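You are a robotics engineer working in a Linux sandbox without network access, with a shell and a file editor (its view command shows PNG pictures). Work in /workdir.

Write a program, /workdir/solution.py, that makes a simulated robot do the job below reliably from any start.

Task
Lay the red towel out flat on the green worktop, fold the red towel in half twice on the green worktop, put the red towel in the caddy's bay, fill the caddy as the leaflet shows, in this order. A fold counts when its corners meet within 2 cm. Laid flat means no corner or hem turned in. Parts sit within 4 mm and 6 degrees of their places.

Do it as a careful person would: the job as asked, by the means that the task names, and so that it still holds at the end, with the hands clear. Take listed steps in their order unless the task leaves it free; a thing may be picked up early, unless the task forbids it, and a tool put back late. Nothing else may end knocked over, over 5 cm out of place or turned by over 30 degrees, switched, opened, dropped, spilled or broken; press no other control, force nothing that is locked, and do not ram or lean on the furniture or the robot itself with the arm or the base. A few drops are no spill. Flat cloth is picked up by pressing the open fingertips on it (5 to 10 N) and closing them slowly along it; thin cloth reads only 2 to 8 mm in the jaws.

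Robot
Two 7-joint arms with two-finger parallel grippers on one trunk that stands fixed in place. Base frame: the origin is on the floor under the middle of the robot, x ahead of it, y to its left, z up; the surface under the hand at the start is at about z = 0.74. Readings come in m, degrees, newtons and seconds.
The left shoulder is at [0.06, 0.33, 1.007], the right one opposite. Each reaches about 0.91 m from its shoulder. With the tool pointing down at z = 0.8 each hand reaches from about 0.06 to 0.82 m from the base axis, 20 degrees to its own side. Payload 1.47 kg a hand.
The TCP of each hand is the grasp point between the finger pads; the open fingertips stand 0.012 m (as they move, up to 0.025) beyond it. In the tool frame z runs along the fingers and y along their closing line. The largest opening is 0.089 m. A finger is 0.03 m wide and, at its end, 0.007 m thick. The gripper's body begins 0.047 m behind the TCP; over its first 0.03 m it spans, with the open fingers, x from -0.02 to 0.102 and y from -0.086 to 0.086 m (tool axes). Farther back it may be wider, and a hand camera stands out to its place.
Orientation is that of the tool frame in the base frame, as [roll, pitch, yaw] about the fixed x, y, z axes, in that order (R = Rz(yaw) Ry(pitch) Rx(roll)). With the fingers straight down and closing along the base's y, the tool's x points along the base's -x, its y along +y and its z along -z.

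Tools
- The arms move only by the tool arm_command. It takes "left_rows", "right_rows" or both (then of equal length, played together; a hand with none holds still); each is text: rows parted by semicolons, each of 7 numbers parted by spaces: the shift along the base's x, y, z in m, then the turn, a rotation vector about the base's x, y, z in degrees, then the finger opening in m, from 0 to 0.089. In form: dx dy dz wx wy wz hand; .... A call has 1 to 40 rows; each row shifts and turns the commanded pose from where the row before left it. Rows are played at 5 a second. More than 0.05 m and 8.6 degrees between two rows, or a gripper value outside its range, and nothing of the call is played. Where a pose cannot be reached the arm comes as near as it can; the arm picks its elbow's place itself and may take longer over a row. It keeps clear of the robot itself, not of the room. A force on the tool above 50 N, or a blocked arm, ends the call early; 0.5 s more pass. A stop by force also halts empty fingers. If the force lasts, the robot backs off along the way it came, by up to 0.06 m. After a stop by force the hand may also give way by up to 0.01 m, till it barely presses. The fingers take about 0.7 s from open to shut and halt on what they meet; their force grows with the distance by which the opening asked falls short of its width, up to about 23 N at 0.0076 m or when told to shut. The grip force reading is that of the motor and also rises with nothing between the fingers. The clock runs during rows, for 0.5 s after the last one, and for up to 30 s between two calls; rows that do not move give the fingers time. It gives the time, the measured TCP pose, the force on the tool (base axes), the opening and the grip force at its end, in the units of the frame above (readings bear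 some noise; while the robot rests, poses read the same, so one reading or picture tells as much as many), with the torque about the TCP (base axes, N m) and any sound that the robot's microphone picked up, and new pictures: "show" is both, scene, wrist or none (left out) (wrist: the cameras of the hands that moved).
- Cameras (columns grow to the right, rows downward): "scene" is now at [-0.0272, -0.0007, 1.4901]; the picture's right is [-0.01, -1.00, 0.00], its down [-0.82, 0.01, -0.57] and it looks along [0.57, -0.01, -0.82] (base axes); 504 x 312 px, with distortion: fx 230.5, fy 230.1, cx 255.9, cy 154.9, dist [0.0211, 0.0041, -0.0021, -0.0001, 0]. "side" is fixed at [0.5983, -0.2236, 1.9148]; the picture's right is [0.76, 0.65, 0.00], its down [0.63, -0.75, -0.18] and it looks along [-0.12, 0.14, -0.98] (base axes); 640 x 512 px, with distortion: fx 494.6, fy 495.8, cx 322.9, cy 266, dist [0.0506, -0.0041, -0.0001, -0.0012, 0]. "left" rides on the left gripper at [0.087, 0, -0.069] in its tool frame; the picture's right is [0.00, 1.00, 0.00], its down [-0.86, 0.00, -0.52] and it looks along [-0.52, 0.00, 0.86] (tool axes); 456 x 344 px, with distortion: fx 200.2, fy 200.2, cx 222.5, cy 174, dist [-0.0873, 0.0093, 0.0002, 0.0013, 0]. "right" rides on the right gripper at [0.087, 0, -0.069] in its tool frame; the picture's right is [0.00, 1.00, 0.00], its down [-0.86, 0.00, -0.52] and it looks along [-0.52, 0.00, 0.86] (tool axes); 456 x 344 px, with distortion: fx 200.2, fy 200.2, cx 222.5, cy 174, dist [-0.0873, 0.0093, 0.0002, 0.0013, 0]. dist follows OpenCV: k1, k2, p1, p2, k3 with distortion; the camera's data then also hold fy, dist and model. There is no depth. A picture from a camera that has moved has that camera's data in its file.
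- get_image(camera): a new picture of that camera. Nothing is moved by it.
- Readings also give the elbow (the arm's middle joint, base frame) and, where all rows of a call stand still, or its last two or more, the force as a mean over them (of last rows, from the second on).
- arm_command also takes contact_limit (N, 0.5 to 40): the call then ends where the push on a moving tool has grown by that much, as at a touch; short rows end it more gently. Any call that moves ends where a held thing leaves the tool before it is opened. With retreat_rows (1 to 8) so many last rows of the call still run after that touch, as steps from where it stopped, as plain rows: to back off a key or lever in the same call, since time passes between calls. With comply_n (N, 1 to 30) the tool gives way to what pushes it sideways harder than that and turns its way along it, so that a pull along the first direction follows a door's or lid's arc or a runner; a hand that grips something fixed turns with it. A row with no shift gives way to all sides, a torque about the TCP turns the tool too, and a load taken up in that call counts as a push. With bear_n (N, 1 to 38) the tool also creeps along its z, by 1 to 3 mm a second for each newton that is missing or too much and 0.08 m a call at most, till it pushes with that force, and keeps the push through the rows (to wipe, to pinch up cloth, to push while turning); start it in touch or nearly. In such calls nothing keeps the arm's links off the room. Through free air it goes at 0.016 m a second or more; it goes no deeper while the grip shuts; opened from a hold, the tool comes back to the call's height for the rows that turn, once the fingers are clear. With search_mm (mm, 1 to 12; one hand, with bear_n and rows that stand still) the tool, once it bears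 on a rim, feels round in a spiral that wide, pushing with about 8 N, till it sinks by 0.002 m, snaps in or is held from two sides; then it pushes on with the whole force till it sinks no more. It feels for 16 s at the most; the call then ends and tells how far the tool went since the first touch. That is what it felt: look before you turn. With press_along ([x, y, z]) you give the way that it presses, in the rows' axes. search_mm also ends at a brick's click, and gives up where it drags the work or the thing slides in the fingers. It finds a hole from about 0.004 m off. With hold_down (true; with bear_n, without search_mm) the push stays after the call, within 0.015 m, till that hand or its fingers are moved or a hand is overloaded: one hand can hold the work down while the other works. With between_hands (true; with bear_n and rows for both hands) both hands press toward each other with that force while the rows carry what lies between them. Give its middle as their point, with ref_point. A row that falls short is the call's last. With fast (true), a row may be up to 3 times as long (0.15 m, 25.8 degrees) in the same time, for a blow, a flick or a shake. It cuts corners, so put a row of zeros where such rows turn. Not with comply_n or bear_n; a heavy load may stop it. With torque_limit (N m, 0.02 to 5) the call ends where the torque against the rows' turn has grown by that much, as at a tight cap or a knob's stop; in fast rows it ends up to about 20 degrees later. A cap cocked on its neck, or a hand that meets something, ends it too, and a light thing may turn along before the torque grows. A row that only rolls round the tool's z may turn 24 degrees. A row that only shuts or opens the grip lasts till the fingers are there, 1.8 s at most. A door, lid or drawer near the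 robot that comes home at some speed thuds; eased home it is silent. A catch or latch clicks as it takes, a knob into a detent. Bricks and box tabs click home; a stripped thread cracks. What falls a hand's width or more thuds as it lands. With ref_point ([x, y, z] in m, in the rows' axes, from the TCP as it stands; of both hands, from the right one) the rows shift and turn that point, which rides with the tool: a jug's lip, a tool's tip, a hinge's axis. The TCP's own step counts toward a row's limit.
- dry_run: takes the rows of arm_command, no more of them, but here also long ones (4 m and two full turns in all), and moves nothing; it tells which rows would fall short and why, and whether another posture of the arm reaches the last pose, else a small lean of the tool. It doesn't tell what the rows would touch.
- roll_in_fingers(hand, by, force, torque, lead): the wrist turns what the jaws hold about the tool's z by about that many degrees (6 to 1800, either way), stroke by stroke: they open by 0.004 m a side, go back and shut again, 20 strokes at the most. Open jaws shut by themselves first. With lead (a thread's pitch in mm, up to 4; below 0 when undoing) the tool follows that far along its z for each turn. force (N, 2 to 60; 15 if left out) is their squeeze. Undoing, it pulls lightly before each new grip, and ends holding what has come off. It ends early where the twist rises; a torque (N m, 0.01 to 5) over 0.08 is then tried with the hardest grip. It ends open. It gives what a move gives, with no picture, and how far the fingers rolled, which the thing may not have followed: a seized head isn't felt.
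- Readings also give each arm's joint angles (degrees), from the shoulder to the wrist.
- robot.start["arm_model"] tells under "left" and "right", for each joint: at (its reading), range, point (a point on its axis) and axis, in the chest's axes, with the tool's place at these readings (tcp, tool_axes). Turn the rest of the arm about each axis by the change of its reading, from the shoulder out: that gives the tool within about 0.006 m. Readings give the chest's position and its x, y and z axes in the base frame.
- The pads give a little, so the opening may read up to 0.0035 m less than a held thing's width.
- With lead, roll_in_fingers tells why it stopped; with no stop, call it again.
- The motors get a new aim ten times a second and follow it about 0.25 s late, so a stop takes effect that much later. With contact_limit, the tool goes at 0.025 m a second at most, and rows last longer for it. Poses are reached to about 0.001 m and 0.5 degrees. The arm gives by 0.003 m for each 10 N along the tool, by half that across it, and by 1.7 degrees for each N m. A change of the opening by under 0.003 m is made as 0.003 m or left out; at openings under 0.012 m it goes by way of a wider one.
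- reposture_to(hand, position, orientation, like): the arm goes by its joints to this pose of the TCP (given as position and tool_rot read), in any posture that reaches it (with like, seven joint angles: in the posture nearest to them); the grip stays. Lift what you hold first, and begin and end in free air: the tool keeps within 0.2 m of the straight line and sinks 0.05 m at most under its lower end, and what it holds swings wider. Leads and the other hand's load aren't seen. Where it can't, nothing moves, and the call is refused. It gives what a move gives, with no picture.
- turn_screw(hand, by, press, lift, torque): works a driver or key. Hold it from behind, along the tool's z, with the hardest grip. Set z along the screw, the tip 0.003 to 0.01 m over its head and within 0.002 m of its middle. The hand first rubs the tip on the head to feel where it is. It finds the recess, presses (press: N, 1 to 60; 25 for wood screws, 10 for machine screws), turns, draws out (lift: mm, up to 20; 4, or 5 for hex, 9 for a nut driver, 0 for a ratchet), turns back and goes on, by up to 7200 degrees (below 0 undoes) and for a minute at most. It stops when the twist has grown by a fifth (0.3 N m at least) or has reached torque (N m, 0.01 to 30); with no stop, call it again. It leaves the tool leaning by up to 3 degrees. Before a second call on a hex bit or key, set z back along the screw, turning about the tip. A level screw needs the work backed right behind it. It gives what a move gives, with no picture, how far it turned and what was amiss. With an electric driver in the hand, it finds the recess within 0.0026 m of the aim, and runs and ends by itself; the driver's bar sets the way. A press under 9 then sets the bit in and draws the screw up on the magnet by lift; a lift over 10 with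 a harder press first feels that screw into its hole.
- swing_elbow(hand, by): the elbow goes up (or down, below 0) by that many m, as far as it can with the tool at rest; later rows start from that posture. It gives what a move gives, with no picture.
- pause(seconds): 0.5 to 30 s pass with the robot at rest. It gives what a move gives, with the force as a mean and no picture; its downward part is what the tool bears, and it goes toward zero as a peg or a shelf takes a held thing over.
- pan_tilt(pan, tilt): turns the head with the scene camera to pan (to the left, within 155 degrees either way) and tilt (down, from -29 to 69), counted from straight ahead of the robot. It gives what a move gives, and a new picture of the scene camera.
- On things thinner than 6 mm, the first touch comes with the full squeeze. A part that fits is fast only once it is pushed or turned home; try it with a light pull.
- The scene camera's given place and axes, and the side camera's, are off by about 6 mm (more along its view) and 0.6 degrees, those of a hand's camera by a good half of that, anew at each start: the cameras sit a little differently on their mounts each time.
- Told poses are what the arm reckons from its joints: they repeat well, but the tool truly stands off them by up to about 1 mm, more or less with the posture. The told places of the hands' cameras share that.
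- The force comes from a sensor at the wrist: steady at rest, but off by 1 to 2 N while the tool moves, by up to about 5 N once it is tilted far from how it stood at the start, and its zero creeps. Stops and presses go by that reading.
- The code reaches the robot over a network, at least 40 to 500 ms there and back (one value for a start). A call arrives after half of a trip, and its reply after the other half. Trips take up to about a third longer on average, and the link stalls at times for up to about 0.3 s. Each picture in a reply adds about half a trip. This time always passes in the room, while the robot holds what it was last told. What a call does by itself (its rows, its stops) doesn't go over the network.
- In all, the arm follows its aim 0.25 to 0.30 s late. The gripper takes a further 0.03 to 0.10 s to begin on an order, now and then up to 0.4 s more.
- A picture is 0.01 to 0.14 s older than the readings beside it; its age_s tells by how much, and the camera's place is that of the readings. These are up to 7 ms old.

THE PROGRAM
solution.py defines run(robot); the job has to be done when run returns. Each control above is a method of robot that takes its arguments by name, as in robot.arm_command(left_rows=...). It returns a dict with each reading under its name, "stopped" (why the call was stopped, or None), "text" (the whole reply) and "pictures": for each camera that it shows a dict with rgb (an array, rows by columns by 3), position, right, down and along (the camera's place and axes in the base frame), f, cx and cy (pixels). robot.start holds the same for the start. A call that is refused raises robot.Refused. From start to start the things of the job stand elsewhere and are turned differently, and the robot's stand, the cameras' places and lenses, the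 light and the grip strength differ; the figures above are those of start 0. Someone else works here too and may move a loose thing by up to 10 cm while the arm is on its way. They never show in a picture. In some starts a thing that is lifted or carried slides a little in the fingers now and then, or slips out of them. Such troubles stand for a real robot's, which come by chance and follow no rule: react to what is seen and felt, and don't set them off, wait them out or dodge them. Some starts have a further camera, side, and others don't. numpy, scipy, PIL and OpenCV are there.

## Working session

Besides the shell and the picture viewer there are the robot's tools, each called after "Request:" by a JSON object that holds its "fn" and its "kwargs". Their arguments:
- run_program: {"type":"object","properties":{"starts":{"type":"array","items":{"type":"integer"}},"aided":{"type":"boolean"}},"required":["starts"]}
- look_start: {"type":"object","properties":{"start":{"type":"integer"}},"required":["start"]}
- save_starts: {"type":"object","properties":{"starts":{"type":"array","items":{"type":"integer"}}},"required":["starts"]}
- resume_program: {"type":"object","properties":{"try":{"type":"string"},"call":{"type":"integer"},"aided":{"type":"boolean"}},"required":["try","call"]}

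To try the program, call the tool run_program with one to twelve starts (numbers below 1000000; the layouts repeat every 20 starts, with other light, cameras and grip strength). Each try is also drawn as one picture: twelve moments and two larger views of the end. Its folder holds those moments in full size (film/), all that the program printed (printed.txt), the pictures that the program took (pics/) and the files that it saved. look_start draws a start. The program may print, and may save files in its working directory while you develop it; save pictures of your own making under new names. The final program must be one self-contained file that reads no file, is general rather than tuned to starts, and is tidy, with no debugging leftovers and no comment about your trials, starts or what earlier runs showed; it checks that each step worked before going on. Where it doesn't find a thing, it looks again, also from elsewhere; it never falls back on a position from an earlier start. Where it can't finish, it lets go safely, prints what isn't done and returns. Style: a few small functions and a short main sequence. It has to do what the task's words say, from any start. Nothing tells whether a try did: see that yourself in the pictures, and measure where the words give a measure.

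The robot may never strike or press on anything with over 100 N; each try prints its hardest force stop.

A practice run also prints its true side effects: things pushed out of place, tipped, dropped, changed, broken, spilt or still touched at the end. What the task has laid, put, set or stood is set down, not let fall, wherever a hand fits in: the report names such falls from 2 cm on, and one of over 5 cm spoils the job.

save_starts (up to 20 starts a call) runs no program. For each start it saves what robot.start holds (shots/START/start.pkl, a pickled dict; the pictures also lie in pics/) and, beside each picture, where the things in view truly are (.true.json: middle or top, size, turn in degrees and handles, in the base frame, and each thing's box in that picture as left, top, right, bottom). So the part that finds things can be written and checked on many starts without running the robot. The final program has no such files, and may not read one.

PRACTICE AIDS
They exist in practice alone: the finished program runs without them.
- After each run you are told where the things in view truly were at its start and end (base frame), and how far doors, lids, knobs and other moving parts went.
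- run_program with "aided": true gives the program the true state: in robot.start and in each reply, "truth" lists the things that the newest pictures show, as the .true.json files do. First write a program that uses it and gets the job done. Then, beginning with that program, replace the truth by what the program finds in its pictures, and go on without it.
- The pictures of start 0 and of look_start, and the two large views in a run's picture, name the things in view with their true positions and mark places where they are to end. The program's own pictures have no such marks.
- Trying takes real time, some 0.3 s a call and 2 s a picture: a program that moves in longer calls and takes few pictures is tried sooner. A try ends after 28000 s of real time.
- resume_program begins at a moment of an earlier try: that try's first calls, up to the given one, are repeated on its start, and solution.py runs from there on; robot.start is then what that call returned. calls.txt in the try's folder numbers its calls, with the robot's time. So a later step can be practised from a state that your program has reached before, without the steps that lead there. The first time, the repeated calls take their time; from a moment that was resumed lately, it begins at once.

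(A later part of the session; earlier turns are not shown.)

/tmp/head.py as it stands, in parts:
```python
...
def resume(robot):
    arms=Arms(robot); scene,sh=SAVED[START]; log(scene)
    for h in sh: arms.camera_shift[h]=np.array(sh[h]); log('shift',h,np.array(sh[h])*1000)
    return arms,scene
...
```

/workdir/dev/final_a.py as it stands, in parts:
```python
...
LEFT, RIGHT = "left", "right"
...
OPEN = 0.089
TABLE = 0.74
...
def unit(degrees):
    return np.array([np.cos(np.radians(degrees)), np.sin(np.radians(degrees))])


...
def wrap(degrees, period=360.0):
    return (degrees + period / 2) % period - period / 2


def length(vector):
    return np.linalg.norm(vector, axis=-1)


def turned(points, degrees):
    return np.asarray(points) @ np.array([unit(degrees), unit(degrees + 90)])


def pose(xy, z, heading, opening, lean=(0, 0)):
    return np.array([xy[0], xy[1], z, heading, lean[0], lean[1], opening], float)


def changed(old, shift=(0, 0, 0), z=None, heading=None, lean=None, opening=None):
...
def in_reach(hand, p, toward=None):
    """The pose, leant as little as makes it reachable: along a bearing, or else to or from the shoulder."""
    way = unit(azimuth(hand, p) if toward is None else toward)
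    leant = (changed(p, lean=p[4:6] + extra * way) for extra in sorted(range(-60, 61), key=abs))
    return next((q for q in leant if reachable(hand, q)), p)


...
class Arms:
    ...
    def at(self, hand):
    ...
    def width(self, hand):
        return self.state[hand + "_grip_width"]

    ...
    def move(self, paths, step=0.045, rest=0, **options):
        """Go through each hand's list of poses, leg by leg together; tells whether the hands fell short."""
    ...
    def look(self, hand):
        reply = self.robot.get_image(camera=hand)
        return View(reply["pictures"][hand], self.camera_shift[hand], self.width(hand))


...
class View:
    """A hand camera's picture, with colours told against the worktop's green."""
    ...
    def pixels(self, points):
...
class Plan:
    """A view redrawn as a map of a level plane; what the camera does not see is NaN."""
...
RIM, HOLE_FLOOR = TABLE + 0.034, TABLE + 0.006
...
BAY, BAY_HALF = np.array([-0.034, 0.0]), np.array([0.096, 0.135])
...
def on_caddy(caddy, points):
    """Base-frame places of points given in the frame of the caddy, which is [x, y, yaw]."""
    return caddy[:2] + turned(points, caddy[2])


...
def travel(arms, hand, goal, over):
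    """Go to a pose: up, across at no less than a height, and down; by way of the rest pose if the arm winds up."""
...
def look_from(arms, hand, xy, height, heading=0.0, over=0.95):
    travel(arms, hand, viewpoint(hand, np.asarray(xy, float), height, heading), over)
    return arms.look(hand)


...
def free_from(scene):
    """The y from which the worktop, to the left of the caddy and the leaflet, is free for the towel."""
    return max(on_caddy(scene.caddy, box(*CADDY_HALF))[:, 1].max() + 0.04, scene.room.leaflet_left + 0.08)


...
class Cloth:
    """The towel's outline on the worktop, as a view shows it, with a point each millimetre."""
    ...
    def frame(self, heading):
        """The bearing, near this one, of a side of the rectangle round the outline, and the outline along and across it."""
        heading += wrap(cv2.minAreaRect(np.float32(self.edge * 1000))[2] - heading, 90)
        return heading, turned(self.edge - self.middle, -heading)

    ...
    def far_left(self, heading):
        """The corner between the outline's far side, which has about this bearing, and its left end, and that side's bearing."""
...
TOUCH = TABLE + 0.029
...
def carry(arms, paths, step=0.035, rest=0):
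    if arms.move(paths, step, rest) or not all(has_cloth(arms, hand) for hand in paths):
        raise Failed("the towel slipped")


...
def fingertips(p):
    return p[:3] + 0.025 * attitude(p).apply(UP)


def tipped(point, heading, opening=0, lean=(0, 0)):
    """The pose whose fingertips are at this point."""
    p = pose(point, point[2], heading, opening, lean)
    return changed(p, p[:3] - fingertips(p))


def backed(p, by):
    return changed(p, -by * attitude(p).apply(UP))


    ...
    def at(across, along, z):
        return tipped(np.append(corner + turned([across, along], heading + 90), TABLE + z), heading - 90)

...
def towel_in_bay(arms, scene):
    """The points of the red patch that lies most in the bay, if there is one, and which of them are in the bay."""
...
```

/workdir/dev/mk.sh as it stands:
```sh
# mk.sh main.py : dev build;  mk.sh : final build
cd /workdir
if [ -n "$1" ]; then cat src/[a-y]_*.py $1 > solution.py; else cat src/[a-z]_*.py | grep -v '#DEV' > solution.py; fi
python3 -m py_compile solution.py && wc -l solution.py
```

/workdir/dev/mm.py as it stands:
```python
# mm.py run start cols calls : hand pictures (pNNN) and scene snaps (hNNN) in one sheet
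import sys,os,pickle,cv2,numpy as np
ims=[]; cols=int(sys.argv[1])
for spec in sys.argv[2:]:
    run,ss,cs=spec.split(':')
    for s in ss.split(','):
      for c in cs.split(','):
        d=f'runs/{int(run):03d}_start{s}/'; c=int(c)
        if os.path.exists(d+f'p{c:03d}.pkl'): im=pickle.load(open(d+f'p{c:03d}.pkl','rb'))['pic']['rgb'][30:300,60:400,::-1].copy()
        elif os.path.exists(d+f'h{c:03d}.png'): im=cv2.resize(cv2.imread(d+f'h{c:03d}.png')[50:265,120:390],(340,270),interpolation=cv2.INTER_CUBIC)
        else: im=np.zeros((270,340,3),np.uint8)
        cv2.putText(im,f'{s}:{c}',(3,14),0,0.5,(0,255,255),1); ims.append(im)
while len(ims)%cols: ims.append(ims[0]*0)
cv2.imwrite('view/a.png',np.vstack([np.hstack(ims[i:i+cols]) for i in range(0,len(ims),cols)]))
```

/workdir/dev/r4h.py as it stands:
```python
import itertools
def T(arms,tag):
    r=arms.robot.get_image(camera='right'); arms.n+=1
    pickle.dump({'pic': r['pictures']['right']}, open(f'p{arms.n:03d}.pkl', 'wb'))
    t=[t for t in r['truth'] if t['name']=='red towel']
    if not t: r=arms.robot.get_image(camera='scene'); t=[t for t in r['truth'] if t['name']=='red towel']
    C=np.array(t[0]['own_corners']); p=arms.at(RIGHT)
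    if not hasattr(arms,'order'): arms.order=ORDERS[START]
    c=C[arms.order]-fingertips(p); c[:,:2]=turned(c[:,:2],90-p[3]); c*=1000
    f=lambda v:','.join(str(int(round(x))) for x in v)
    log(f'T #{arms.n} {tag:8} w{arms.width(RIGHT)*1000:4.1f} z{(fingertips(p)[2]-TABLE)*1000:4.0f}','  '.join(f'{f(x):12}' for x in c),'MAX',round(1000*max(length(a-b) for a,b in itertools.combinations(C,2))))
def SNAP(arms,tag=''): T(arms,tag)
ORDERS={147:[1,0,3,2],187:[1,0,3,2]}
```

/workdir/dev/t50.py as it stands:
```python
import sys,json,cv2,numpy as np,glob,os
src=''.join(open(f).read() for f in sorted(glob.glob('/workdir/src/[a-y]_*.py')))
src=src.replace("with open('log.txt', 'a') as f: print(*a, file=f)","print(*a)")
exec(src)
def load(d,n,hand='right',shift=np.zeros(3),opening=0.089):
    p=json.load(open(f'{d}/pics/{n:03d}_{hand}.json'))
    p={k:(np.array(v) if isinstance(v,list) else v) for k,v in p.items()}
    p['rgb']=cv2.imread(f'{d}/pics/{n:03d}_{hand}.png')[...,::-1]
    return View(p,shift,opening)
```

```bash
cd /workdir && cat dev/m4.py | head -80; cat dev/r4m.py; cat dev/go4.sh dev/see4.sh
```

```text
ORDER=[42,45,51,44,56,48,57,55,69,60,67,73]
def run(robot):
    arms=Arms(robot); k=ORDER.index(START)
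    try:
        scene=get_ready(arms); log(scene)
        for h in REST: calibrate(arms,scene,h)
        v=[(0.044,0.044,True),(0,0,True),(0.044,0.044,False)][k%3]; log('variant',v)
        stow(arms,scene,fold_twice(arms,scene,lay_flat(arms,scene)),*v)
    except Failed as e: print(e); log('FAILED',e); SNAP(arms,'failed'); let_towel_go(arms,scene)
def run(robot):
    arms,scene=resume(robot)
    arms.opening[RIGHT]=0
    base=arms.at(RIGHT); T(arms,'in bay')
    smooth_out(arms,[RIGHT],0.08,4,True); T(arms,'clear')
    left=unit(base[3]+90)
    for off in (0.045,0.033,0.021,0.009):
        over=changed(base,(*(off*left),0.035))
        arms.move({RIGHT:[changed(over,opening=0)]},rest=1)
        arms.move({RIGHT:[changed(base,(*(off*left),0.002))]},0.012)
        arms.play({RIGHT:[[0]*7]*3},bear_n=5); T(arms,f'pat{off*1000:.0f}')
        arms.move({RIGHT:[over]})
    T(arms,'up')
    scene=scene._replace(caddy=np.array([0.339,-0.243,269.0]))
    towel_in_bay(arms,scene); T(arms,'end')
cd /workdir; cat dev/r4h.py dev/r4m.py > dev/r4.py; sh dev/mkr.sh 66 dev/r4.py
cd /workdir; D=$(ls -d runs/* | tail -1); R=$(basename $D | cut -c1-3); S=${D##*start}; date; grep "^T\|FAIL" $D/log.txt; C=$(grep "^T" $D/log.txt | sed 's/T #\([0-9]*\).*/\1/' | head -12 | tr '\n' ',' | sed 's/,$//'); python3 dev/mm.py 4 $((10#$R)):$S:$C
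```

```bash
cd /workdir && ls runs/068_start309/film; python3 - <<'E'
import cv2,numpy as np,glob
a=[cv2.imread(f) for f in sorted(glob.glob('/workdir/runs/068_start309/film/*'))]
print([x.shape for x in a])
s=cv2.imread('/workdir/runs/068_start309/pics/000_side.png')
b=cv2.resize(a[-1],(int(a[-1].shape[1]*512/a[-1].shape[0]),512))
cv2.imwrite('/workdir/view/a.png',np.hstack([s,b]))
E
cat dev/r4h.py dev/mkr.sh; cat runs/028*/printed.txt | head -40
```

```text
00_0s.png
01_43s.png
02_66s.png
03_103s.png
04_134s.png
05_194s.png
06_248s.png
07_348s.png
08_433s.png
09_602s.png
10_706s.png
11_798s.png
[(400, 640, 3), (400, 640, 3), (400, 640, 3), (400, 640, 3), (400, 640, 3), (400, 640, 3), (400, 640, 3), (400, 640, 3), (400, 640, 3), (400, 640, 3), (400, 640, 3), (400, 640, 3)]
import itertools
def T(arms,tag):
    r=arms.robot.get_image(camera='right'); arms.n+=1
    pickle.dump({'pic': r['pictures']['right']}, open(f'p{arms.n:03d}.pkl', 'wb'))
    t=[t for t in r['truth'] if t['name']=='red towel']
    if not t: r=arms.robot.get_image(camera='scene'); t=[t for t in r['truth'] if t['name']=='red towel']
    C=np.array(t[0]['own_corners']); p=arms.at(RIGHT)
    if not hasattr(arms,'order'): arms.order=ORDERS[START]
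    c=C[arms.order]-fingertips(p); c[:,:2]=turned(c[:,:2],90-p[3]); c*=1000
    f=lambda v:','.join(str(int(round(x))) for x in v)
    log(f'T #{arms.n} {tag:8} w{arms.width(RIGHT)*1000:4.1f} z{(fingertips(p)[2]-TABLE)*1000:4.0f}','  '.join(f'{f(x):12}' for x in c),'MAX',round(1000*max(length(a-b) for a,b in itertools.combinations(C,2))))
def SNAP(arms,tag=''): T(arms,tag)
ORDERS={147:[1,0,3,2],187:[1,0,3,2]}
# mkr.sh run main.py : build with the scenes of an earlier run, for resume_program
python3 - "$1" > /tmp/head.py <<'P'
import sys,glob,re
print('SAVED={')
for d in sorted(glob.glob(f'runs/{int(sys.argv[1]):03d}_start*')):
    t=open(d+'/log.txt').read(); m=re.search(r'Scene\(.*?places=\[\]\)',t,re.S)
    if not m: continue
    sh={h:[float(x)/1000 for x in v.split()] for h,v in re.findall(r'shift (\w+) \[(.*?)\]',t)}
    print(d.split('start')[1],':(',' '.join(m[0].replace('array','np.array').split()),',',sh,'),')
print('''}
import re
TRY,START=map(int,re.findall(r'(\\d+)_start(\\d+)',os.getcwd())[0])
def resume(robot):
    arms=Arms(robot); scene,sh=SAVED[START]; log(scene)
    for h in sh: arms.camera_shift[h]=np.array(sh[h]); log('shift',h,np.array(sh[h])*1000)
    return arms,scene
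def HANG(arms):
    r=arms.robot.get_image(camera='scene'); arms.n+=1
    cv2.imwrite(f'h{arms.n:03d}.png',r['pictures']['scene']['rgb'][...,::-1])''')
P
cat /tmp/head.py "$2" > /tmp/main.py; sh dev/mk.sh /tmp/main.py
```

View /workdir/view/a.png

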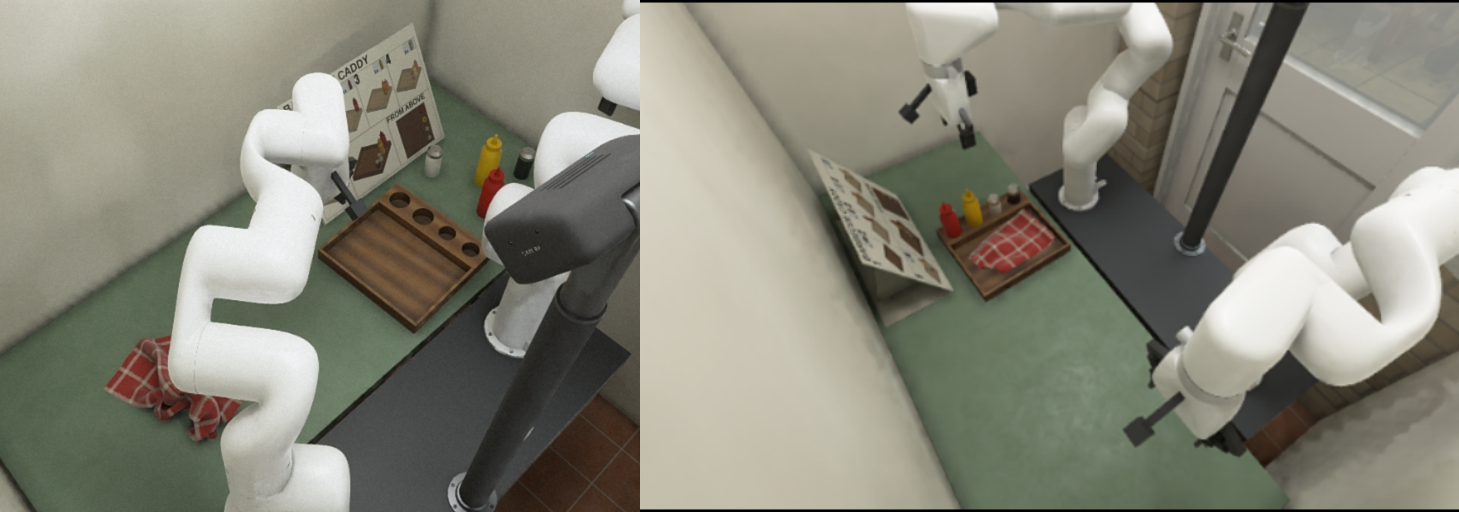

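```bash
cd /workdir && cat > dev/t52.py <<'E'
exec(open('/workdir/dev/t50.py').read())
d='runs/068_start310'
for n in (239,241,245,247):
    v=load(d,n); v.clear[:]=1
    out=[]
    for z in (0.70,0.72,0.74):
        p=Plan(v,(0.05,v.eye[1]-0.02),(0.3,v.eye[1]+0.03),z,0.001)
        r=np.nanmean(p.red,1); k=np.argmax(np.convolve(np.diff(r),np.ones(3),'same')[20:200])+20
        out.append(round(p.xy[k,0,0],3))
    print(n,v.eye.round(3),out)
d='runs/068_start309'
ims=[]
for n in (213,215,230,232,234):
    v=load(d,n); v.clear[:]=1
    p=Plan(v,(0.1,v.eye[1]-0.15),(0.3,v.eye[1]+0.15),0.74,0.001); print(n,v.eye)
    im=np.uint8(np.clip(np.nan_to_num(np.exp(p.light))*150,0,255))[::-1,::-1].copy()
    for x in (0.16,0.17,0.18): im[int((0.3-x)*1000),:30]=255
    ims.append(im)
cv2.imwrite('view/a.png',np.hstack(ims))
E
python3 dev/t52.py; grep -h -o "front=[a-z.0-9]*([0-9.]*" runs/06[456]*/log.txt | sed 's/.*(//' | cut -c1-5 | sort | uniq -c; python3 - <<'E'
import json
for s in range(20):
    t={x['name']:x for x in json.load(open(f'/workdir/shots/{s}/pics/000_scene.true.json'))['things']}
    w=t['green worktop']['top']; c=t['barbecue caddy']; l=t.get('leaflet',{})
    print(s,round(w[0]-0.28,2),w[1],c['centre'][:2],c['yaw'],l.get('centre'),l.get('size'))
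E
```

```text
239 [ 0.46  -0.349  1.181] [np.float64(0.176), np.float64(0.188), np.float64(0.2)]
241 [ 0.49  -0.598  1.18 ] [np.float64(0.171), np.float64(0.185), np.float64(0.198)]
245 [ 0.41  -0.498  1.18 ] [np.float64(0.09), np.float64(0.081), np.float64(0.096)]
247 [ 0.51  -0.098  1.18 ] [np.float64(0.178), np.float64(0.192), np.float64(0.205)]
213 [ 0.424 -0.34   1.141]
215 [0.316 0.017 1.011]
230 [ 0.431 -0.266  1.061]
232 [ 0.428 -0.34   1.162]
234 [ 0.334 -0.589  1.181]
      1 0.164
      2 0.168
      3 0.172
      3 0.220
      1 0.224
      1 0.264
      1 0.268
      4 0.272
      1 0.276
      1 0.316
      2 0.320
      7 0.324
      3 0.328
      1 0.364
      5 0.372
0 0.28 0.0 [0.45, -0.25] -96.0 [0.729, -0.312, 0.873] [0.42, 0.193, 0.265]
1 0.38 -0.05 [0.537, -0.322] -91.0 None None
2 0.33 0.0 [0.509, -0.26] -87.0 [0.773, -0.336, 0.873] [0.42, 0.193, 0.265]
3 0.28 0.0 [0.466, -0.275] -87.0 [0.729, -0.355, 0.873] [0.42, 0.193, 0.265]
4 0.18 0.0 [0.357, -0.233] -82.0 [0.634, -0.34, 0.873] [0.42, 0.193, 0.265]
5 0.33 -0.05 [0.511, -0.327] -91.0 [0.784, -0.39, 0.873] [0.42, 0.193, 0.265]
6 0.28 -0.05 [0.463, -0.246] -89.0 [0.734, -0.39, 0.873] [0.42, 0.193, 0.265]
7 0.18 0.05 [0.339, -0.243] -91.0 [0.608, -0.285, 0.873] [0.42, 0.193, 0.265]
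8 0.33 -0.1 [0.491, -0.335] -180.0 None None
9 0.18 -0.1 [0.347, -0.299] -87.0 None None
10 0.33 -0.1 [0.498, -0.325] -94.0 None None
11 0.23 0.0 [0.398, -0.218] -95.0 [0.684, -0.34, 0.873] [0.42, 0.193, 0.265]
12 0.28 0.05 [0.454, -0.214] -93.0 [0.73, -0.274, 0.873] [0.42, 0.193, 0.265]
13 0.38 -0.05 [0.564, -0.264] -97.0 None None
14 0.23 -0.05 [0.397, -0.254] -102.0 None None
15 0.38 -0.1 [0.541, -0.305] -91.0 None None
16 0.33 -0.05 [0.517, -0.307] -85.0 None None
17 0.33 -0.05 [0.5, -0.28] -94.0 None None
18 0.28 -0.1 [0.474, -0.365] 177.0 [0.734, -0.44, 0.873] [0.42, 0.193, 0.265]
19 0.33 -0.05 [0.494, -0.313] -92.0 [0.771, -0.353, 0.873] [0.42, 0.193, 0.265]
```

View /workdir/view/a.png

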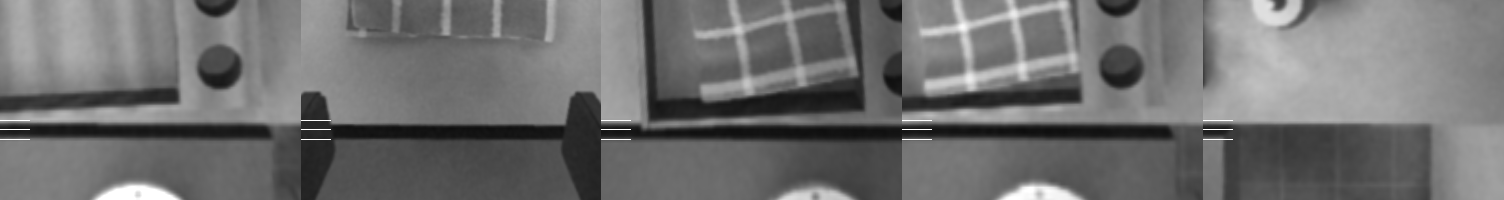

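```bash
cd /workdir; python3 dev/t28.py 65 | grep -v corner | cut -c1-150; for d in runs/065_* runs/066_*; do echo $d $(grep -n -B1 "^stack" $d/log.txt | head -1 | cut -c1-110); done; sed -n 75,110p src/f_cloth.py | head -5; sed -n 38,62p src/f_cloth.py
```

```text
173 25 f12.7 scrape#32 f4.0 sk-12.2 sk-6.8 sk0.0 tugs3 shear1,-2 p32,24 F1 2,0|5,-1 p24,28 
   #117 stack 157,224 -4,-1|4,-1 halves -3,19 MAX 23 p108 shu18 LB0.17 rai18 han22 in 21 ope27 REC bay 6294 0 #138 stowed MAX 24 | END MAX 24 
174 0 f5.6 sk9.5 sk6.8 tugs3 shear3,2 p25,25 F1 -3,-4|-5,-3 p25,27 
   #102 stack 153,226 -3,-4|7,-6 halves -2,0 MAX 9 p112 shu12 LB0.24 rai16 han15 in 15 ope15 bay 5853 0 #123 stowed MAX 13 | END MAX 13 
175 25 f3.0 sk5.4 tugs3 shear5,5 p31,24 F1 -5,-3|-6,-5 p24,24 
   #96 stack 156,224 -6,-2|2,-3 halves -5,-4 MAX 10 p112 shu13 LB0.16 rai18 han349 in 238 ope238 REC bay 6537 2108 #117 stowed MAX 239 #117 FAILED the
176 0 f3.2 sk1.0 tugs3 shear0,0 p23,23 F1 -4,-2|-5,-1 p23,23 
   #97 stack 156,223 -4,-2|5,-6 halves -4,-2 MAX 9 p112 shu9 LB0.07 rai19 han19 in 19 ope11 bay 5970 0 #115 stowed MAX 11 | END MAX 11 
177 25 f24.5 scrape#46 f4.8 sk4.4 tugs6 shear5,7 p47,25 ope516 p43 ope515 p40 F1 -4,-2|-4,-6 p25,25 
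   #147 stack 154,224 -4,-2|3,-2 halves 0,-3 MAX 6 p108 shu5 LB0.03 rai7 han8 in 8 ope8 bay 5346 0 #167 stowed MAX 10 | END MAX 10 
178 0 f25.0 scrape#48 f5.5 sk2.5 tugs9 shear-1,-1 p48,24 ope507 p24 F1 9,-4|-4,-2 p24,28 REC 
   #191 stack 158,229 9,-5|8,-5 halves -8,-3 MAX 17 p116 shu17 LB0.36 rai26 ope13 
   #206 stack 154,227 11,-6|5,-3 halves -1,-2 MAX 13 #206 FAILED the towel's end is out of shape fai13 | END MAX 13 
179 25 f37.7 scrape#41 f6.3 sk1.0 tugs5 shear6,1 p24,24 F1 3,2|3,1 p24,33 
   #121 stack 155,224 -6,5|4,1 halves 5,0 MAX 10 p112 shu13 LB0.21 rai18 han19 in 22 ope21 REC bay 6061 0 #143 stowed MAX 36 | END MAX 36 
181 25 f9.0 scrape#47 f50.9 scrape#84 f4.8 sk2.1 tugs9 shear-1,4 p35,25 F1 -3,-1|-4,-4 p25,25 
   #178 stack 154,223 -3,0|8,-5 halves -2,-2 MAX 9 p107 shu8 LB0.06 rai16 han17 in 18 ope17 REC bay 5631 0 #199 stowed MAX 13 | END MAX 13 
182 0 f5.6 sk-1.7 sk0.0 tugs4 shear3,-2 p24,32 F1 -2,-2|-2,-3 p24,28 
   #99 stack 154,223 -2,-2|10,-6 halves 0,-4 MAX 12 p112 shu9 LB0.0 rai9 han9 in 10 ope18 bay 6411 0 #118 stowed MAX 13 | END MAX 13 
183 25 f4.7 sk4.9 tugs3 shear1,5 p25,25 F1 -4,-1|-5,-4 p25,25 
   #97 stack 158,227 -4,-1|3,-3 halves -8,0 MAX 12 p68 shu15 LB0.02 rai20 han22 in 19 ope13 REC bay 5907 0 #119 stowed MAX 13 | END MAX 13 
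184 0 f4.8 sk16.4 sk10.8 sk4.5 tugs2 shear6,3 p25,25 F1 -3,-4|-7,-3 p25,32 
   #95 stack 155,226 -3,-3|3,-3 halves -1,0 MAX 5 p112 shu8 LB0.05 rai8 han8 in 9 ope10 bay 6315 0 #114 stowed MAX 9 | END MAX 9 
185 25 f5.2 sk-0.8 sk1.9 tugs4 shear5,1 p23,27 F1 -4,-2|-2,-2 p23,23 
   #115 stack 155,222 -5,-1|8,-3 halves -2,-2 MAX 10 p121 shu12 LB0.12 rai11 han16 in 19 ope17 REC bay 6193 0 #136 stowed MAX 17 | END MAX 17 
runs/065_start173 144-#117 look right [[548, 153, 751], [544, 152, 744], [545, 171, 742], [541, 172, 741]] 0.25
runs/065_start174 125-#102 look right [[413, 190, 743], [410, 186, 741], [413, 185, 744], [406, 191, 744]] 0.26
runs/065_start175 118-#96 look right [[546, 116, 743], [540, 114, 741], [539, 110, 746], [537, 113, 744]] 0.27
runs/065_start176 119-#97 look right [[492, 124, 743], [488, 122, 741], [488, 118, 744], [483, 124, 745]] 0.28
runs/065_start177 177-#147 look right [[493, 150, 743], [489, 148, 741], [493, 145, 745], [490, 147, 744]] 0.26
runs/065_start178 225-#191 look right [[427, 65, 745], [436, 60, 741], [428, 57, 746], [420, 62, 746]] 0.27
runs/065_start179 148-#121 look right [[498, 104, 744], [492, 109, 744], [502, 107, 742], [498, 106, 741]] 0.27
runs/065_start181 212-#178 look right [[553, 81, 743], [550, 81, 741], [554, 76, 748], [546, 81, 748]] 0.26
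runs/065_start182 123-#99 look right [[503, 157, 743], [501, 155, 741], [507, 149, 743], [497, 155, 744]] 0.26
runs/065_start183 119-#97 look right [[447, 150, 744], [443, 149, 741], [438, 148, 745], [435, 151, 744]] 0.26
runs/065_start184 118-#95 look right [[412, 199, 743], [409, 196, 741], [411, 196, 745], [408, 199, 744]] 0.26
runs/065_start185 140-#115 look right [[506, 85, 742], [501, 84, 741], [505, 81, 744], [497, 84, 745]] 0.26
runs/066_start186 147-#123 look right [[444, 163, 746], [435, 171, 744], [445, 168, 743], [442, 166, 741]] 0.25
runs/066_start187 116-#97 look right [[419, 172, 742], [417, 170, 741], [421, 166, 743], [413, 171, 745]] 0.26
runs/066_start188 139-#117 look right [[503, 82, 744], [496, 90, 744], [502, 90, 742], [496, 91, 741]] 0.27
runs/066_start189 220-#189 look right [[411, 128, 753], [410, 127, 744], [414, 127, 743], [410, 127, 741]] 0.25
runs/066_start190 172-#146 look right [[514, 85, 745], [501, 95, 744], [511, 94, 742], [507, 95, 741]] 0.26
runs/066_start191 207-#177 look right [[395, 248, 743], [404, 213, 746], [409, 212, 742], [407, 211, 741]] 0.25
runs/066_start192 149-#125 look right [[436, 250, 741], [442, 204, 744], [446, 213, 742], [443, 214, 741]] 0.25
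runs/066_start193 170-#145 look right [[527, 204, 745], [526, 201, 744], [532, 203, 742], [529, 204, 741]] 0.26
runs/066_start194 113-#94 look right [[413, 186, 743], [407, 182, 741], [413, 185, 744], [407, 188, 744]] 0.25
runs/066_start195 113-#94 look right [[548, 111, 743], [542, 109, 741], [543, 108, 745], [539, 111, 744]] 0.25
runs/066_start196 112-#93 look right [[497, 117, 742], [490, 116, 741], [485, 123, 743], [481, 125, 745]] 0.27
runs/066_start197 112-#93 look right [[503, 150, 743], [498, 147, 741], [506, 143, 745], [499, 147, 744]] 0.26

    def sides(self, heading):
        """For the outline's two sides that face against and along a heading: their points and their places on the weave."""
        heading, local = self.frame(heading)
        low, high = local.min(0), local.max(0)
        sides = [self.edge.take(index + way * np.arange(8, 45), axis=0, mode="wrap") for way in (-1, 1)]
        middles = [side.mean(0) for side in sides]
        ways = [np.linalg.svd(side - m)[2][0] for side, m in zip(sides, middles)]
        ways = [way * np.sign(way @ (m - self.edge[index])) for way, m in zip(ways, middles)]
        bent = max(np.std((side - m) @ turned(way, 90)) for side, m, way in zip(sides, middles, ways))
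        meeting = middles[0] + ways[0] * np.linalg.lstsq(np.array([ways[0], -ways[1]]).T, middles[1] - middles[0], rcond=None)[0][0]
        near = self.edge.take(index + np.arange(-20, 21), axis=0, mode="wrap")
        angle = (bearing(ways[0]) - bearing(ways[1])) % 360
        inward = bearing(ways[1]) + angle / 2
        xy = near[(near @ unit(inward)).argmin()]
        return Tip(xy, inward, angle, length(near - meeting).min(), bent, self.askew(xy + 0.04 * unit(inward), inward + 45))

    def askew(self, xy, heading):
        """How little the stripes round a place run along and across a heading, from 0 to 2."""
        near = ndimage.binary_erosion(self.mask & self.plan.seen, iterations=4) & (length(self.plan.xy - xy) < 0.045)
        along, across = np.gradient(self.plan.red)
        slope = (along + 1j * across)[near] * np.exp(-1j * np.radians(heading))
        return 1 - np.sum(abs(slope) ** 2 * np.cos(4 * np.angle(slope))) / (np.sum(abs(slope) ** 2) + 1e-9)

    def frame(self, heading):
        """The bearing, near this one, of a side of the rectangle round the outline, and the outline along and across it."""
        heading += wrap(cv2.minAreaRect(np.float32(self.edge * 1000))[2] - heading, 90)
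        return heading, turned(self.edge - self.middle, -heading)

    def lengthwise(self):
```

```bash
cd /workdir && sed -n 94,99p runs/065_start183/calls.txt && cat > dev/r5h.py <<'E'
import itertools
def T(arms,tag):
    r=arms.robot.get_image(camera='right'); arms.n+=1
    pickle.dump({'pic': r['pictures']['right']}, open(f'p{arms.n:03d}.pkl', 'wb'))
    t=[t for t in r['truth'] if t['name']=='red towel']
    if not t: r=arms.robot.get_image(camera='scene'); t=[t for t in r['truth'] if t['name']=='red towel']
    C=np.array(t[0]['own_corners']); p=arms.at(RIGHT)
    c=(C-[0,0,TABLE])*1000
    f=lambda v:','.join(str(int(round(x))) for x in v)
    log(f'T #{arms.n} {tag:8} w{arms.width(RIGHT)*1000:4.1f} tips {f((fingertips(p)-[0,0,TABLE])*1000):14}','  '.join(f'{f(x):12}' for x in c),'MAX',round(1000*max(length(a-b) for a,b in itertools.combinations(C,2))))
def SNAP(arms,tag=''): T(arms,tag)
E
cat > dev/r5m.py <<'E'
def front_edge(view, room, y):
    plan = Plan(view, (room.front - 0.03, y - 0.2), (room.front + 0.035, y + 0.2))
    green = abs(plan.red) + abs(plan.blue) + 0.3 * abs(plan.light) < 0.25
    bare = green[-10:].all(0) & plan.seen.all(0)
    return plan.xy[-1, 0, 0] - plan.step * (np.median(green[::-1].argmin(0)[bare]) - 0.5)

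def slide_stack(arms, start, goal):
    travel(arms, RIGHT, changed(start, z=0.82), 0.86)
    arms.move({RIGHT: [start]}, 0.02)
    arms.move({RIGHT: [start] * 3 + [goal]}, 0.012, bear_n=5)
    arms.move({RIGHT: [changed(arms.at(RIGHT), (0, 0, 0.06))]}, 0.03)

def run(robot):
    arms,scene=resume(robot)
    view=arms.look(RIGHT); stack=Cloth(view,scene); T(arms,'stack')
    front=front_edge(view,scene.room,stack.middle[1]); log('T front',front)
    corner,heading=stack.far_left(stack.frame(90)[0])
    y=free_from(scene)+0.13
    slide_stack(arms,pose(corner+turned([0.075,0.09],heading+90),TOUCH,heading-90,0.076),pose((front+0.09-0.03,y),TOUCH,90,0.076))
    look_from(arms,RIGHT,(front+0.05,y),0.27); T(arms,'turned')
    def scoop(x,z,w,lean=45):
        way=np.array([np.sin(np.radians(lean)),0,-np.cos(np.radians(lean))]); up=np.array([-way[2],0,way[0]])
        tips=np.array([front+x,y+0.025,TABLE+z])+up*w/2+way*2.7*(w-0.02)**2
        return tipped(tips,90,w,(lean,0))
    travel(arms,RIGHT,scoop(-0.055,0.03,OPEN),0.86)
    arms.move({RIGHT:[scoop(-0.05,-0.035,OPEN)]},0.02); T(arms,'outside')
    arms.move({RIGHT:[scoop(-0.006,-0.04,OPEN)]},0.012); T(arms,'under')
    arms.move({RIGHT:[scoop(-0.006,-0.022,0.07),scoop(-0.006,-0.01,0.045),scoop(-0.005,-0.002,0.025)]},0.012); T(arms,'half')
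    arms.move({RIGHT:[scoop(-0.004,0.001,0.013),changed(scoop(-0.004,0.001,0.006),opening=0)]},0.012,2); T(arms,'shut')
    here=arms.at(RIGHT)
    carry(arms,{RIGHT:[changed(here,(0.03,0,0.08))]},0.02); T(arms,'raised')
    way=-45+wrap(scene.caddy[2]+135,180)
    def over_bay(ahead,aside,up,lean,opening=0):
        tips=np.append(on_caddy(scene.caddy,BAY)+turned([ahead,aside],way),HOLE_FLOOR+up)
        return in_reach(RIGHT,tipped(tips,way+90,opening,lean*unit(way)),way)
    carry(arms,{RIGHT:[changed(here,(0.16,0,0.26))]},0.025,1); T(arms,'up')
    carry(arms,{RIGHT:[over_bay(0.11,0.025,0.26,45)]},0.025,2); T(arms,'hanging')
    carry(arms,{RIGHT:[over_bay(0.11,0.025,0.205,45),over_bay(0.04,0.025,0.15,45)]},0.015); T(arms,'touch')
    carry(arms,{RIGHT:[over_bay(-0.04,0.025,0.06,35),over_bay(-0.075,0.025,0.008,25)]},0.015); T(arms,'in bay')
    here=arms.at(RIGHT)
    arms.move({RIGHT:[changed(here,opening=0.02)]},rest=2); T(arms,'open')
    arms.move({RIGHT:[changed(backed(here,0.06),-0.015*unit(way),opening=0.02)]},0.012); T(arms,'clear')
    towel_in_bay(arms,scene); T(arms,'end')
E
cat > dev/go5.sh <<'E'
cd /workdir; cat dev/r5h.py dev/r5m.py > dev/r5.py; sh dev/mkr.sh ${1:-65} dev/r5.py
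E
sh dev/go5.sh
```

```text
94 232.0 s arm_command
95 232.4 s get_image
96 236.3 s arm_command
97 236.7 s get_image
98 241.4 s arm_command
99 241.8 s get_image
1517 solution.py
```

Request:
{"fn": "resume_program", "kwargs": {"try": "065_start183", "call": 96, "aided": true}}

```text
start 183: the program crashed; ended at 242 s after 4 calls; force stops 0; side effects: none; picture: runs/069_start183/film.png
truly, at the start (base frame, m): red towel middle [0.557, 0.456, 0.757], its own corners [[0.528, 0.535, 0.741], [0.451, 0.417, 0.741], [0.555, 0.313, 0.741], [0.725, 0.423, 0.741]], 34% lying open; green worktop top [0.56, 0.0, 0.74], turned 90.0 degrees; caddy's bay top [0.465, -0.241, 0.746], turned -87.0 degrees; barbecue caddy middle [0.466, -0.275, 0.757], turned -87.0 degrees; ketchup bottle middle [0.433, -0.594, 0.818], turned 78.0 degrees; mustard bottle middle [0.336, -0.513, 0.818], turned -176.0 degrees; salt pot middle [0.457, -0.489, 0.781], turned -4.0 degrees; pepper pot middle [0.558, -0.584, 0.781], turned 102.0 degrees; leaflet middle [0.729, -0.355, 0.873], turned -89.0 degrees
truly, at the end (base frame, m): red towel middle [0.372, 0.045, 0.744], its own corners [[0.447, 0.15, 0.744], [0.443, 0.149, 0.741], [0.438, 0.148, 0.745], [0.435, 0.151, 0.744]], 26% lying open; green worktop top [0.56, 0.0, 0.74], turned 90.0 degrees; caddy's bay top [0.465, -0.241, 0.746], turned -87.0 degrees; barbecue caddy middle [0.466, -0.275, 0.757], turned -87.0 degrees; ketchup bottle middle [0.433, -0.594, 0.818], turned 78.0 degrees; mustard bottle middle [0.336, -0.513, 0.818], turned -176.0 degrees; salt pot middle [0.457, -0.489, 0.781], turned -4.0 degrees; pepper pot middle [0.558, -0.584, 0.781], turned 102.0 degrees
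  return _methods._mean(a, axis=axis, dtype=dtype,
  ret = ret.dtype.type(ret / rcount)
Traceback (most recent call last):
  File "solution.py", line 1493, in run
    slide_stack(arms,pose(corner+turned([0.075,0.09],heading+90),TOUCH,heading-90,0.076),pose((front+0.09-0.03,y),TOUCH,90,0.076))
    ~~~~~~~~~~~^^^^^^^^^^^^^^^^^^^^^^^^^^^^^^^^^^^^^^^^^^^^^^^^^^^^^^^^^^^^^^^^^^^^^^^^^^^^^^^^^^^^^^^^^^^^^^^^^^^^^^^^^^^^^^^^^^^
  File "solution.py", line 1484, in slide_stack
    arms.move({RIGHT: [start] * 3 + [goal]}, 0.012, bear_n=5)
    ~~~~~~~~~^^^^^^^^^^^^^^^^^^^^^^^^^^^^^^^^^^^^^^^^^^^^^^^^
  File "solution.py", line 146, in move
    poses = np.linspace(path[leg], path[leg + 1], int(np.ceil(count)) + 1)
                                                  ~~~^^^^^^^^^^^^^^^^
ValueError: cannot convert float NaN to integer
```

```bash
cd /workdir && sed -i 's/grep "^T" /grep "^T #" /' dev/see4.sh && bash dev/see4.sh
```

```text
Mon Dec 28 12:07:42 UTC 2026
T #2 stack    w88.9 tips 300,52,151     447,150,4     443,149,1     438,148,5     435,151,4    MAX 12
T front nan
```

View /workdir/view/a.png

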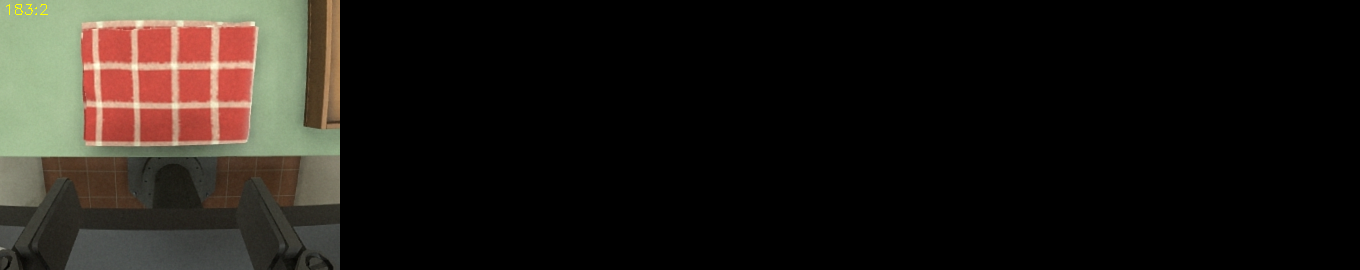

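```bash
cd /workdir && cat > dev/t53.py <<'E'
exec(open('/workdir/dev/t50.py').read())
import re
def front_edge(view, room, y):
    plan = Plan(view, (room.front - 0.012, y - 0.25), (room.front + 0.028, y + 0.25), step=0.0005)
    off = np.nan_to_num(abs(plan.red) + abs(plan.blue) + 0.4 * abs(plan.light - np.nanmedian(plan.light[-8:],0)))
    bare = (np.nan_to_num(abs(plan.red),nan=1)[-25:] < 0.1).all(0) & (off > 0.2).any(0)
    return plan.xy[-1, 0, 0] - plan.step * np.median((off > 0.2)[::-1].argmax(0)[bare]), bare.sum()
for d in sorted(glob.glob('runs/06[456]_*')):
    t=open(d+'/log.txt').read()
    m=re.search(r'#(\d+) look right[^\n]*\nstack',t)
    if not m: continue
    scene=eval(' '.join(re.search(r'Scene\(.*?places=\[\]\)',t,re.S)[0].replace('array','np.array').split()))
    P=pickle.load(open(f'{d}/p{int(m[1]):03d}.pkl','rb')); v=View(P['pic'],P['shift'],P['width'])
    true=P['truth']['green worktop']['top'][0]-0.28
    f,n=front_edge(v,scene.room,v.eye[1]); print(d[-12:],round(true,2),round((scene.room.front-true)*1000),round((f-true)*1000,1),n, v.pixels([true,v.eye[1],TABLE]).round())
E
python3 dev/t53.py 2>&1 | grep -v Warn
```

```text
  off = np.nan_to_num(abs(plan.red) + abs(plan.blue) + 0.4 * abs(plan.light - np.nanmedian(plan.light[-8:],0)))
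064_start162 0.33 -6 -2.5 530 [190. 223.]
064_start163 0.28 -4 -3.5 980 [191. 223.]
064_start165 0.33 -6 -3.0 816 [191. 222.]
064_start166 0.28 -12 -4.5 545 [183. 222.]
064_start167 0.18 -8 -2.5 335 [233. 223.]
064_start168 0.33 -6 -3.5 433 [187. 223.]
064_start169 0.18 -8 -3.5 334 [229. 222.]
064_start170 0.33 -14 -4.0 895 [189. 222.]
064_start171 0.23 -6 -4.5 338 [200. 223.]
064_start172 0.28 -8 -4.5 546 [187. 222.]
065_start173 0.38 -8 -3.5 544 [187. 223.]
065_start174 0.23 -10 -3.0 651 [197. 222.]
065_start175 0.38 -8 -4.5 431 [184. 222.]
065_start176 0.33 -10 -4.5 542 [185. 223.]
065_start177 0.33 -10 -4.5 542 [186. 222.]
065_start178 0.28 -16 -5.0 538 [175. 223.]
065_start179 0.33 -6 -4.0 435 [191. 222.]
065_start181 0.38 -8 -4.0 549 [185. 222.]
065_start182 0.33 -6 -2.0 717 [194. 222.]
065_start183 0.28 -8 -4.5 543 [183. 222.]
065_start184 0.18 -8 -5.0 332 [232. 223.]
065_start185 0.33 -6 -3.5 706 [190. 223.]
066_start186 0.28 -8 -3.0 545 [183. 223.]
066_start187 0.18 -16 -5.0 335 [234. 223.]
066_start188 0.33 -2 -3.0 419 [191. 222.]
066_start189 0.18 -12 -2.0 341 [230. 222.]
066_start190 0.33 -2 -3.5 791 [193. 222.]
066_start191 0.23 -10 -3.0 673 [197. 223.]
066_start192 0.28 -8 -4.5 568 [184. 222.]
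066_start193 0.38 -16 -4.0 757 [180. 222.]
066_start194 0.23 -10 -4.0 430 [198. 222.]
066_start195 0.38 -8 -3.0 422 [188. 223.]
066_start196 0.33 -6 -2.0 534 [187. 222.]
066_start197 0.33 -2 -2.5 554 [191. 223.]
```

```bash
cd /workdir && python3 - <<'E'
import re
new='''def front_edge(view, room, y):
    plan = Plan(view, (room.front - 0.012, y - 0.25), (room.front + 0.028, y + 0.25), step=0.0005)
    off_green = (abs(plan.red) + abs(plan.blue) > 0.18)[::-1]
    first = off_green.argmax(0)
    return plan.xy[-1, 0, 0] - plan.step * np.median(first[first > 15]) + 0.003
'''
s=open('dev/t53.py').read()
s=re.sub(r'def front_edge.*?bare.sum\(\)\n',new,s,flags=re.S).replace('f,n=front_edge','n=0; f=front_edge')
open('dev/t53.py','w').write(s)
s=open('dev/r5m.py').read()
s=re.sub(r'def front_edge.*?- 0.5\)\n',new,s,flags=re.S)
open('dev/r5m.py','w').write(s)
E
python3 dev/t53.py | awk '{printf "%s ",$4}'; sh dev/go5.sh
```

```text
-0.5 -2.0 -1.0 -3.0 -1.5 -1.5 -3.5 -2.0 -3.0 -2.5 -1.0 -2.0 -2.0 -2.5 -2.5 -2.5 -2.5 -1.5 0.5 -2.0 -5.5 -1.5 -1.5 -4.5 -1.0 -1.5 -1.5 -1.0 -2.5 -3.0 -2.5 -0.5 0.0 -0.5 1517 solution.py
```

Request:
{"fn": "resume_program", "kwargs": {"try": "065_start183", "call": 96, "aided": true}}

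```text
start 183: the program ran to its end; ended at 310 s after 40 calls; force stops 0; side effects: none; picture: runs/070_start183/film.png
truly, at the start (base frame, m): red towel middle [0.557, 0.456, 0.757], its own corners [[0.528, 0.535, 0.741], [0.451, 0.417, 0.741], [0.555, 0.313, 0.741], [0.725, 0.423, 0.741]], 34% lying open; green worktop top [0.56, 0.0, 0.74], turned 90.0 degrees; caddy's bay top [0.465, -0.241, 0.746], turned -87.0 degrees; barbecue caddy middle [0.466, -0.275, 0.757], turned -87.0 degrees; ketchup bottle middle [0.433, -0.594, 0.818], turned 78.0 degrees; mustard bottle middle [0.336, -0.513, 0.818], turned -176.0 degrees; salt pot middle [0.457, -0.489, 0.781], turned -4.0 degrees; pepper pot middle [0.558, -0.584, 0.781], turned 102.0 degrees; leaflet middle [0.729, -0.355, 0.873], turned -89.0 degrees
truly, at the end (base frame, m): red towel middle [0.47, -0.233, 0.749], its own corners [[0.364, -0.158, 0.75], [0.366, -0.161, 0.747], [0.366, -0.167, 0.751], [0.364, -0.168, 0.75]], 26% lying open; green worktop top [0.56, 0.0, 0.74], turned 90.0 degrees; caddy's bay top [0.465, -0.241, 0.746], turned -87.0 degrees; barbecue caddy middle [0.466, -0.275, 0.757], turned -87.0 degrees; ketchup bottle middle [0.433, -0.594, 0.818], turned 78.0 degrees; mustard bottle middle [0.336, -0.513, 0.818], turned -176.0 degrees; salt pot middle [0.457, -0.489, 0.781], turned -4.0 degrees; pepper pot middle [0.558, -0.584, 0.781], turned 102.0 degrees; leaflet middle [0.729, -0.355, 0.873], turned -89.0 degrees
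```

```bash
cd /workdir && bash dev/see4.sh
```

```text
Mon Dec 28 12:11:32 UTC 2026
T #2 stack    w88.9 tips 300,52,151     447,150,4     443,149,1     438,148,5     435,151,4    MAX 12
T front 0.27800000000000014
T #13 turned   w86.8 tips 255,61,152     262,147,1     264,143,-2    263,137,3     260,135,1    MAX 12
T #17 outside  w86.4 tips 268,85,6       262,147,1     264,143,-2    263,137,3     260,135,1    MAX 12
T #19 under    w86.4 tips 270,85,5       262,147,1     264,143,-2    263,137,3     260,135,1    MAX 12
T #21 half     w25.2 tips 282,84,7       262,145,5     263,141,1     262,135,7     260,133,7    MAX 12
T #23 shut     w 4.3 tips 279,86,6       263,146,14    261,140,5     267,137,24    265,136,23   MAX 20
T #25 raised   w 4.3 tips 306,84,83      281,138,80    278,129,73    292,136,97    291,134,96   MAX 29
T #27 up       w 4.3 tips 439,86,266     416,143,266   414,135,258   424,138,280   423,136,280  MAX 24
T #29 hanging  w 4.3 tips 577,-207,265   552,-152,266  551,-159,259  561,-156,280  559,-158,280 MAX 23
T #31 touch    w 4.3 tips 507,-211,157   482,-155,156  481,-162,150  490,-160,171  489,-162,170 MAX 23
T #33 in bay   w 4.3 tips 392,-216,15    372,-160,26   369,-165,19   383,-167,37   381,-168,35  MAX 23
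T #35 open     w20.5 tips 392,-216,14    367,-158,21   367,-163,13   370,-167,28   369,-169,27  MAX 16
T #37 clear    w20.5 tips 350,-219,67    364,-158,10   366,-161,7    366,-167,11   364,-168,10  MAX 10
T #40 end      w88.9 tips 411,-238,222   364,-158,10   366,-161,7    366,-167,11   364,-168,10  MAX 10
```

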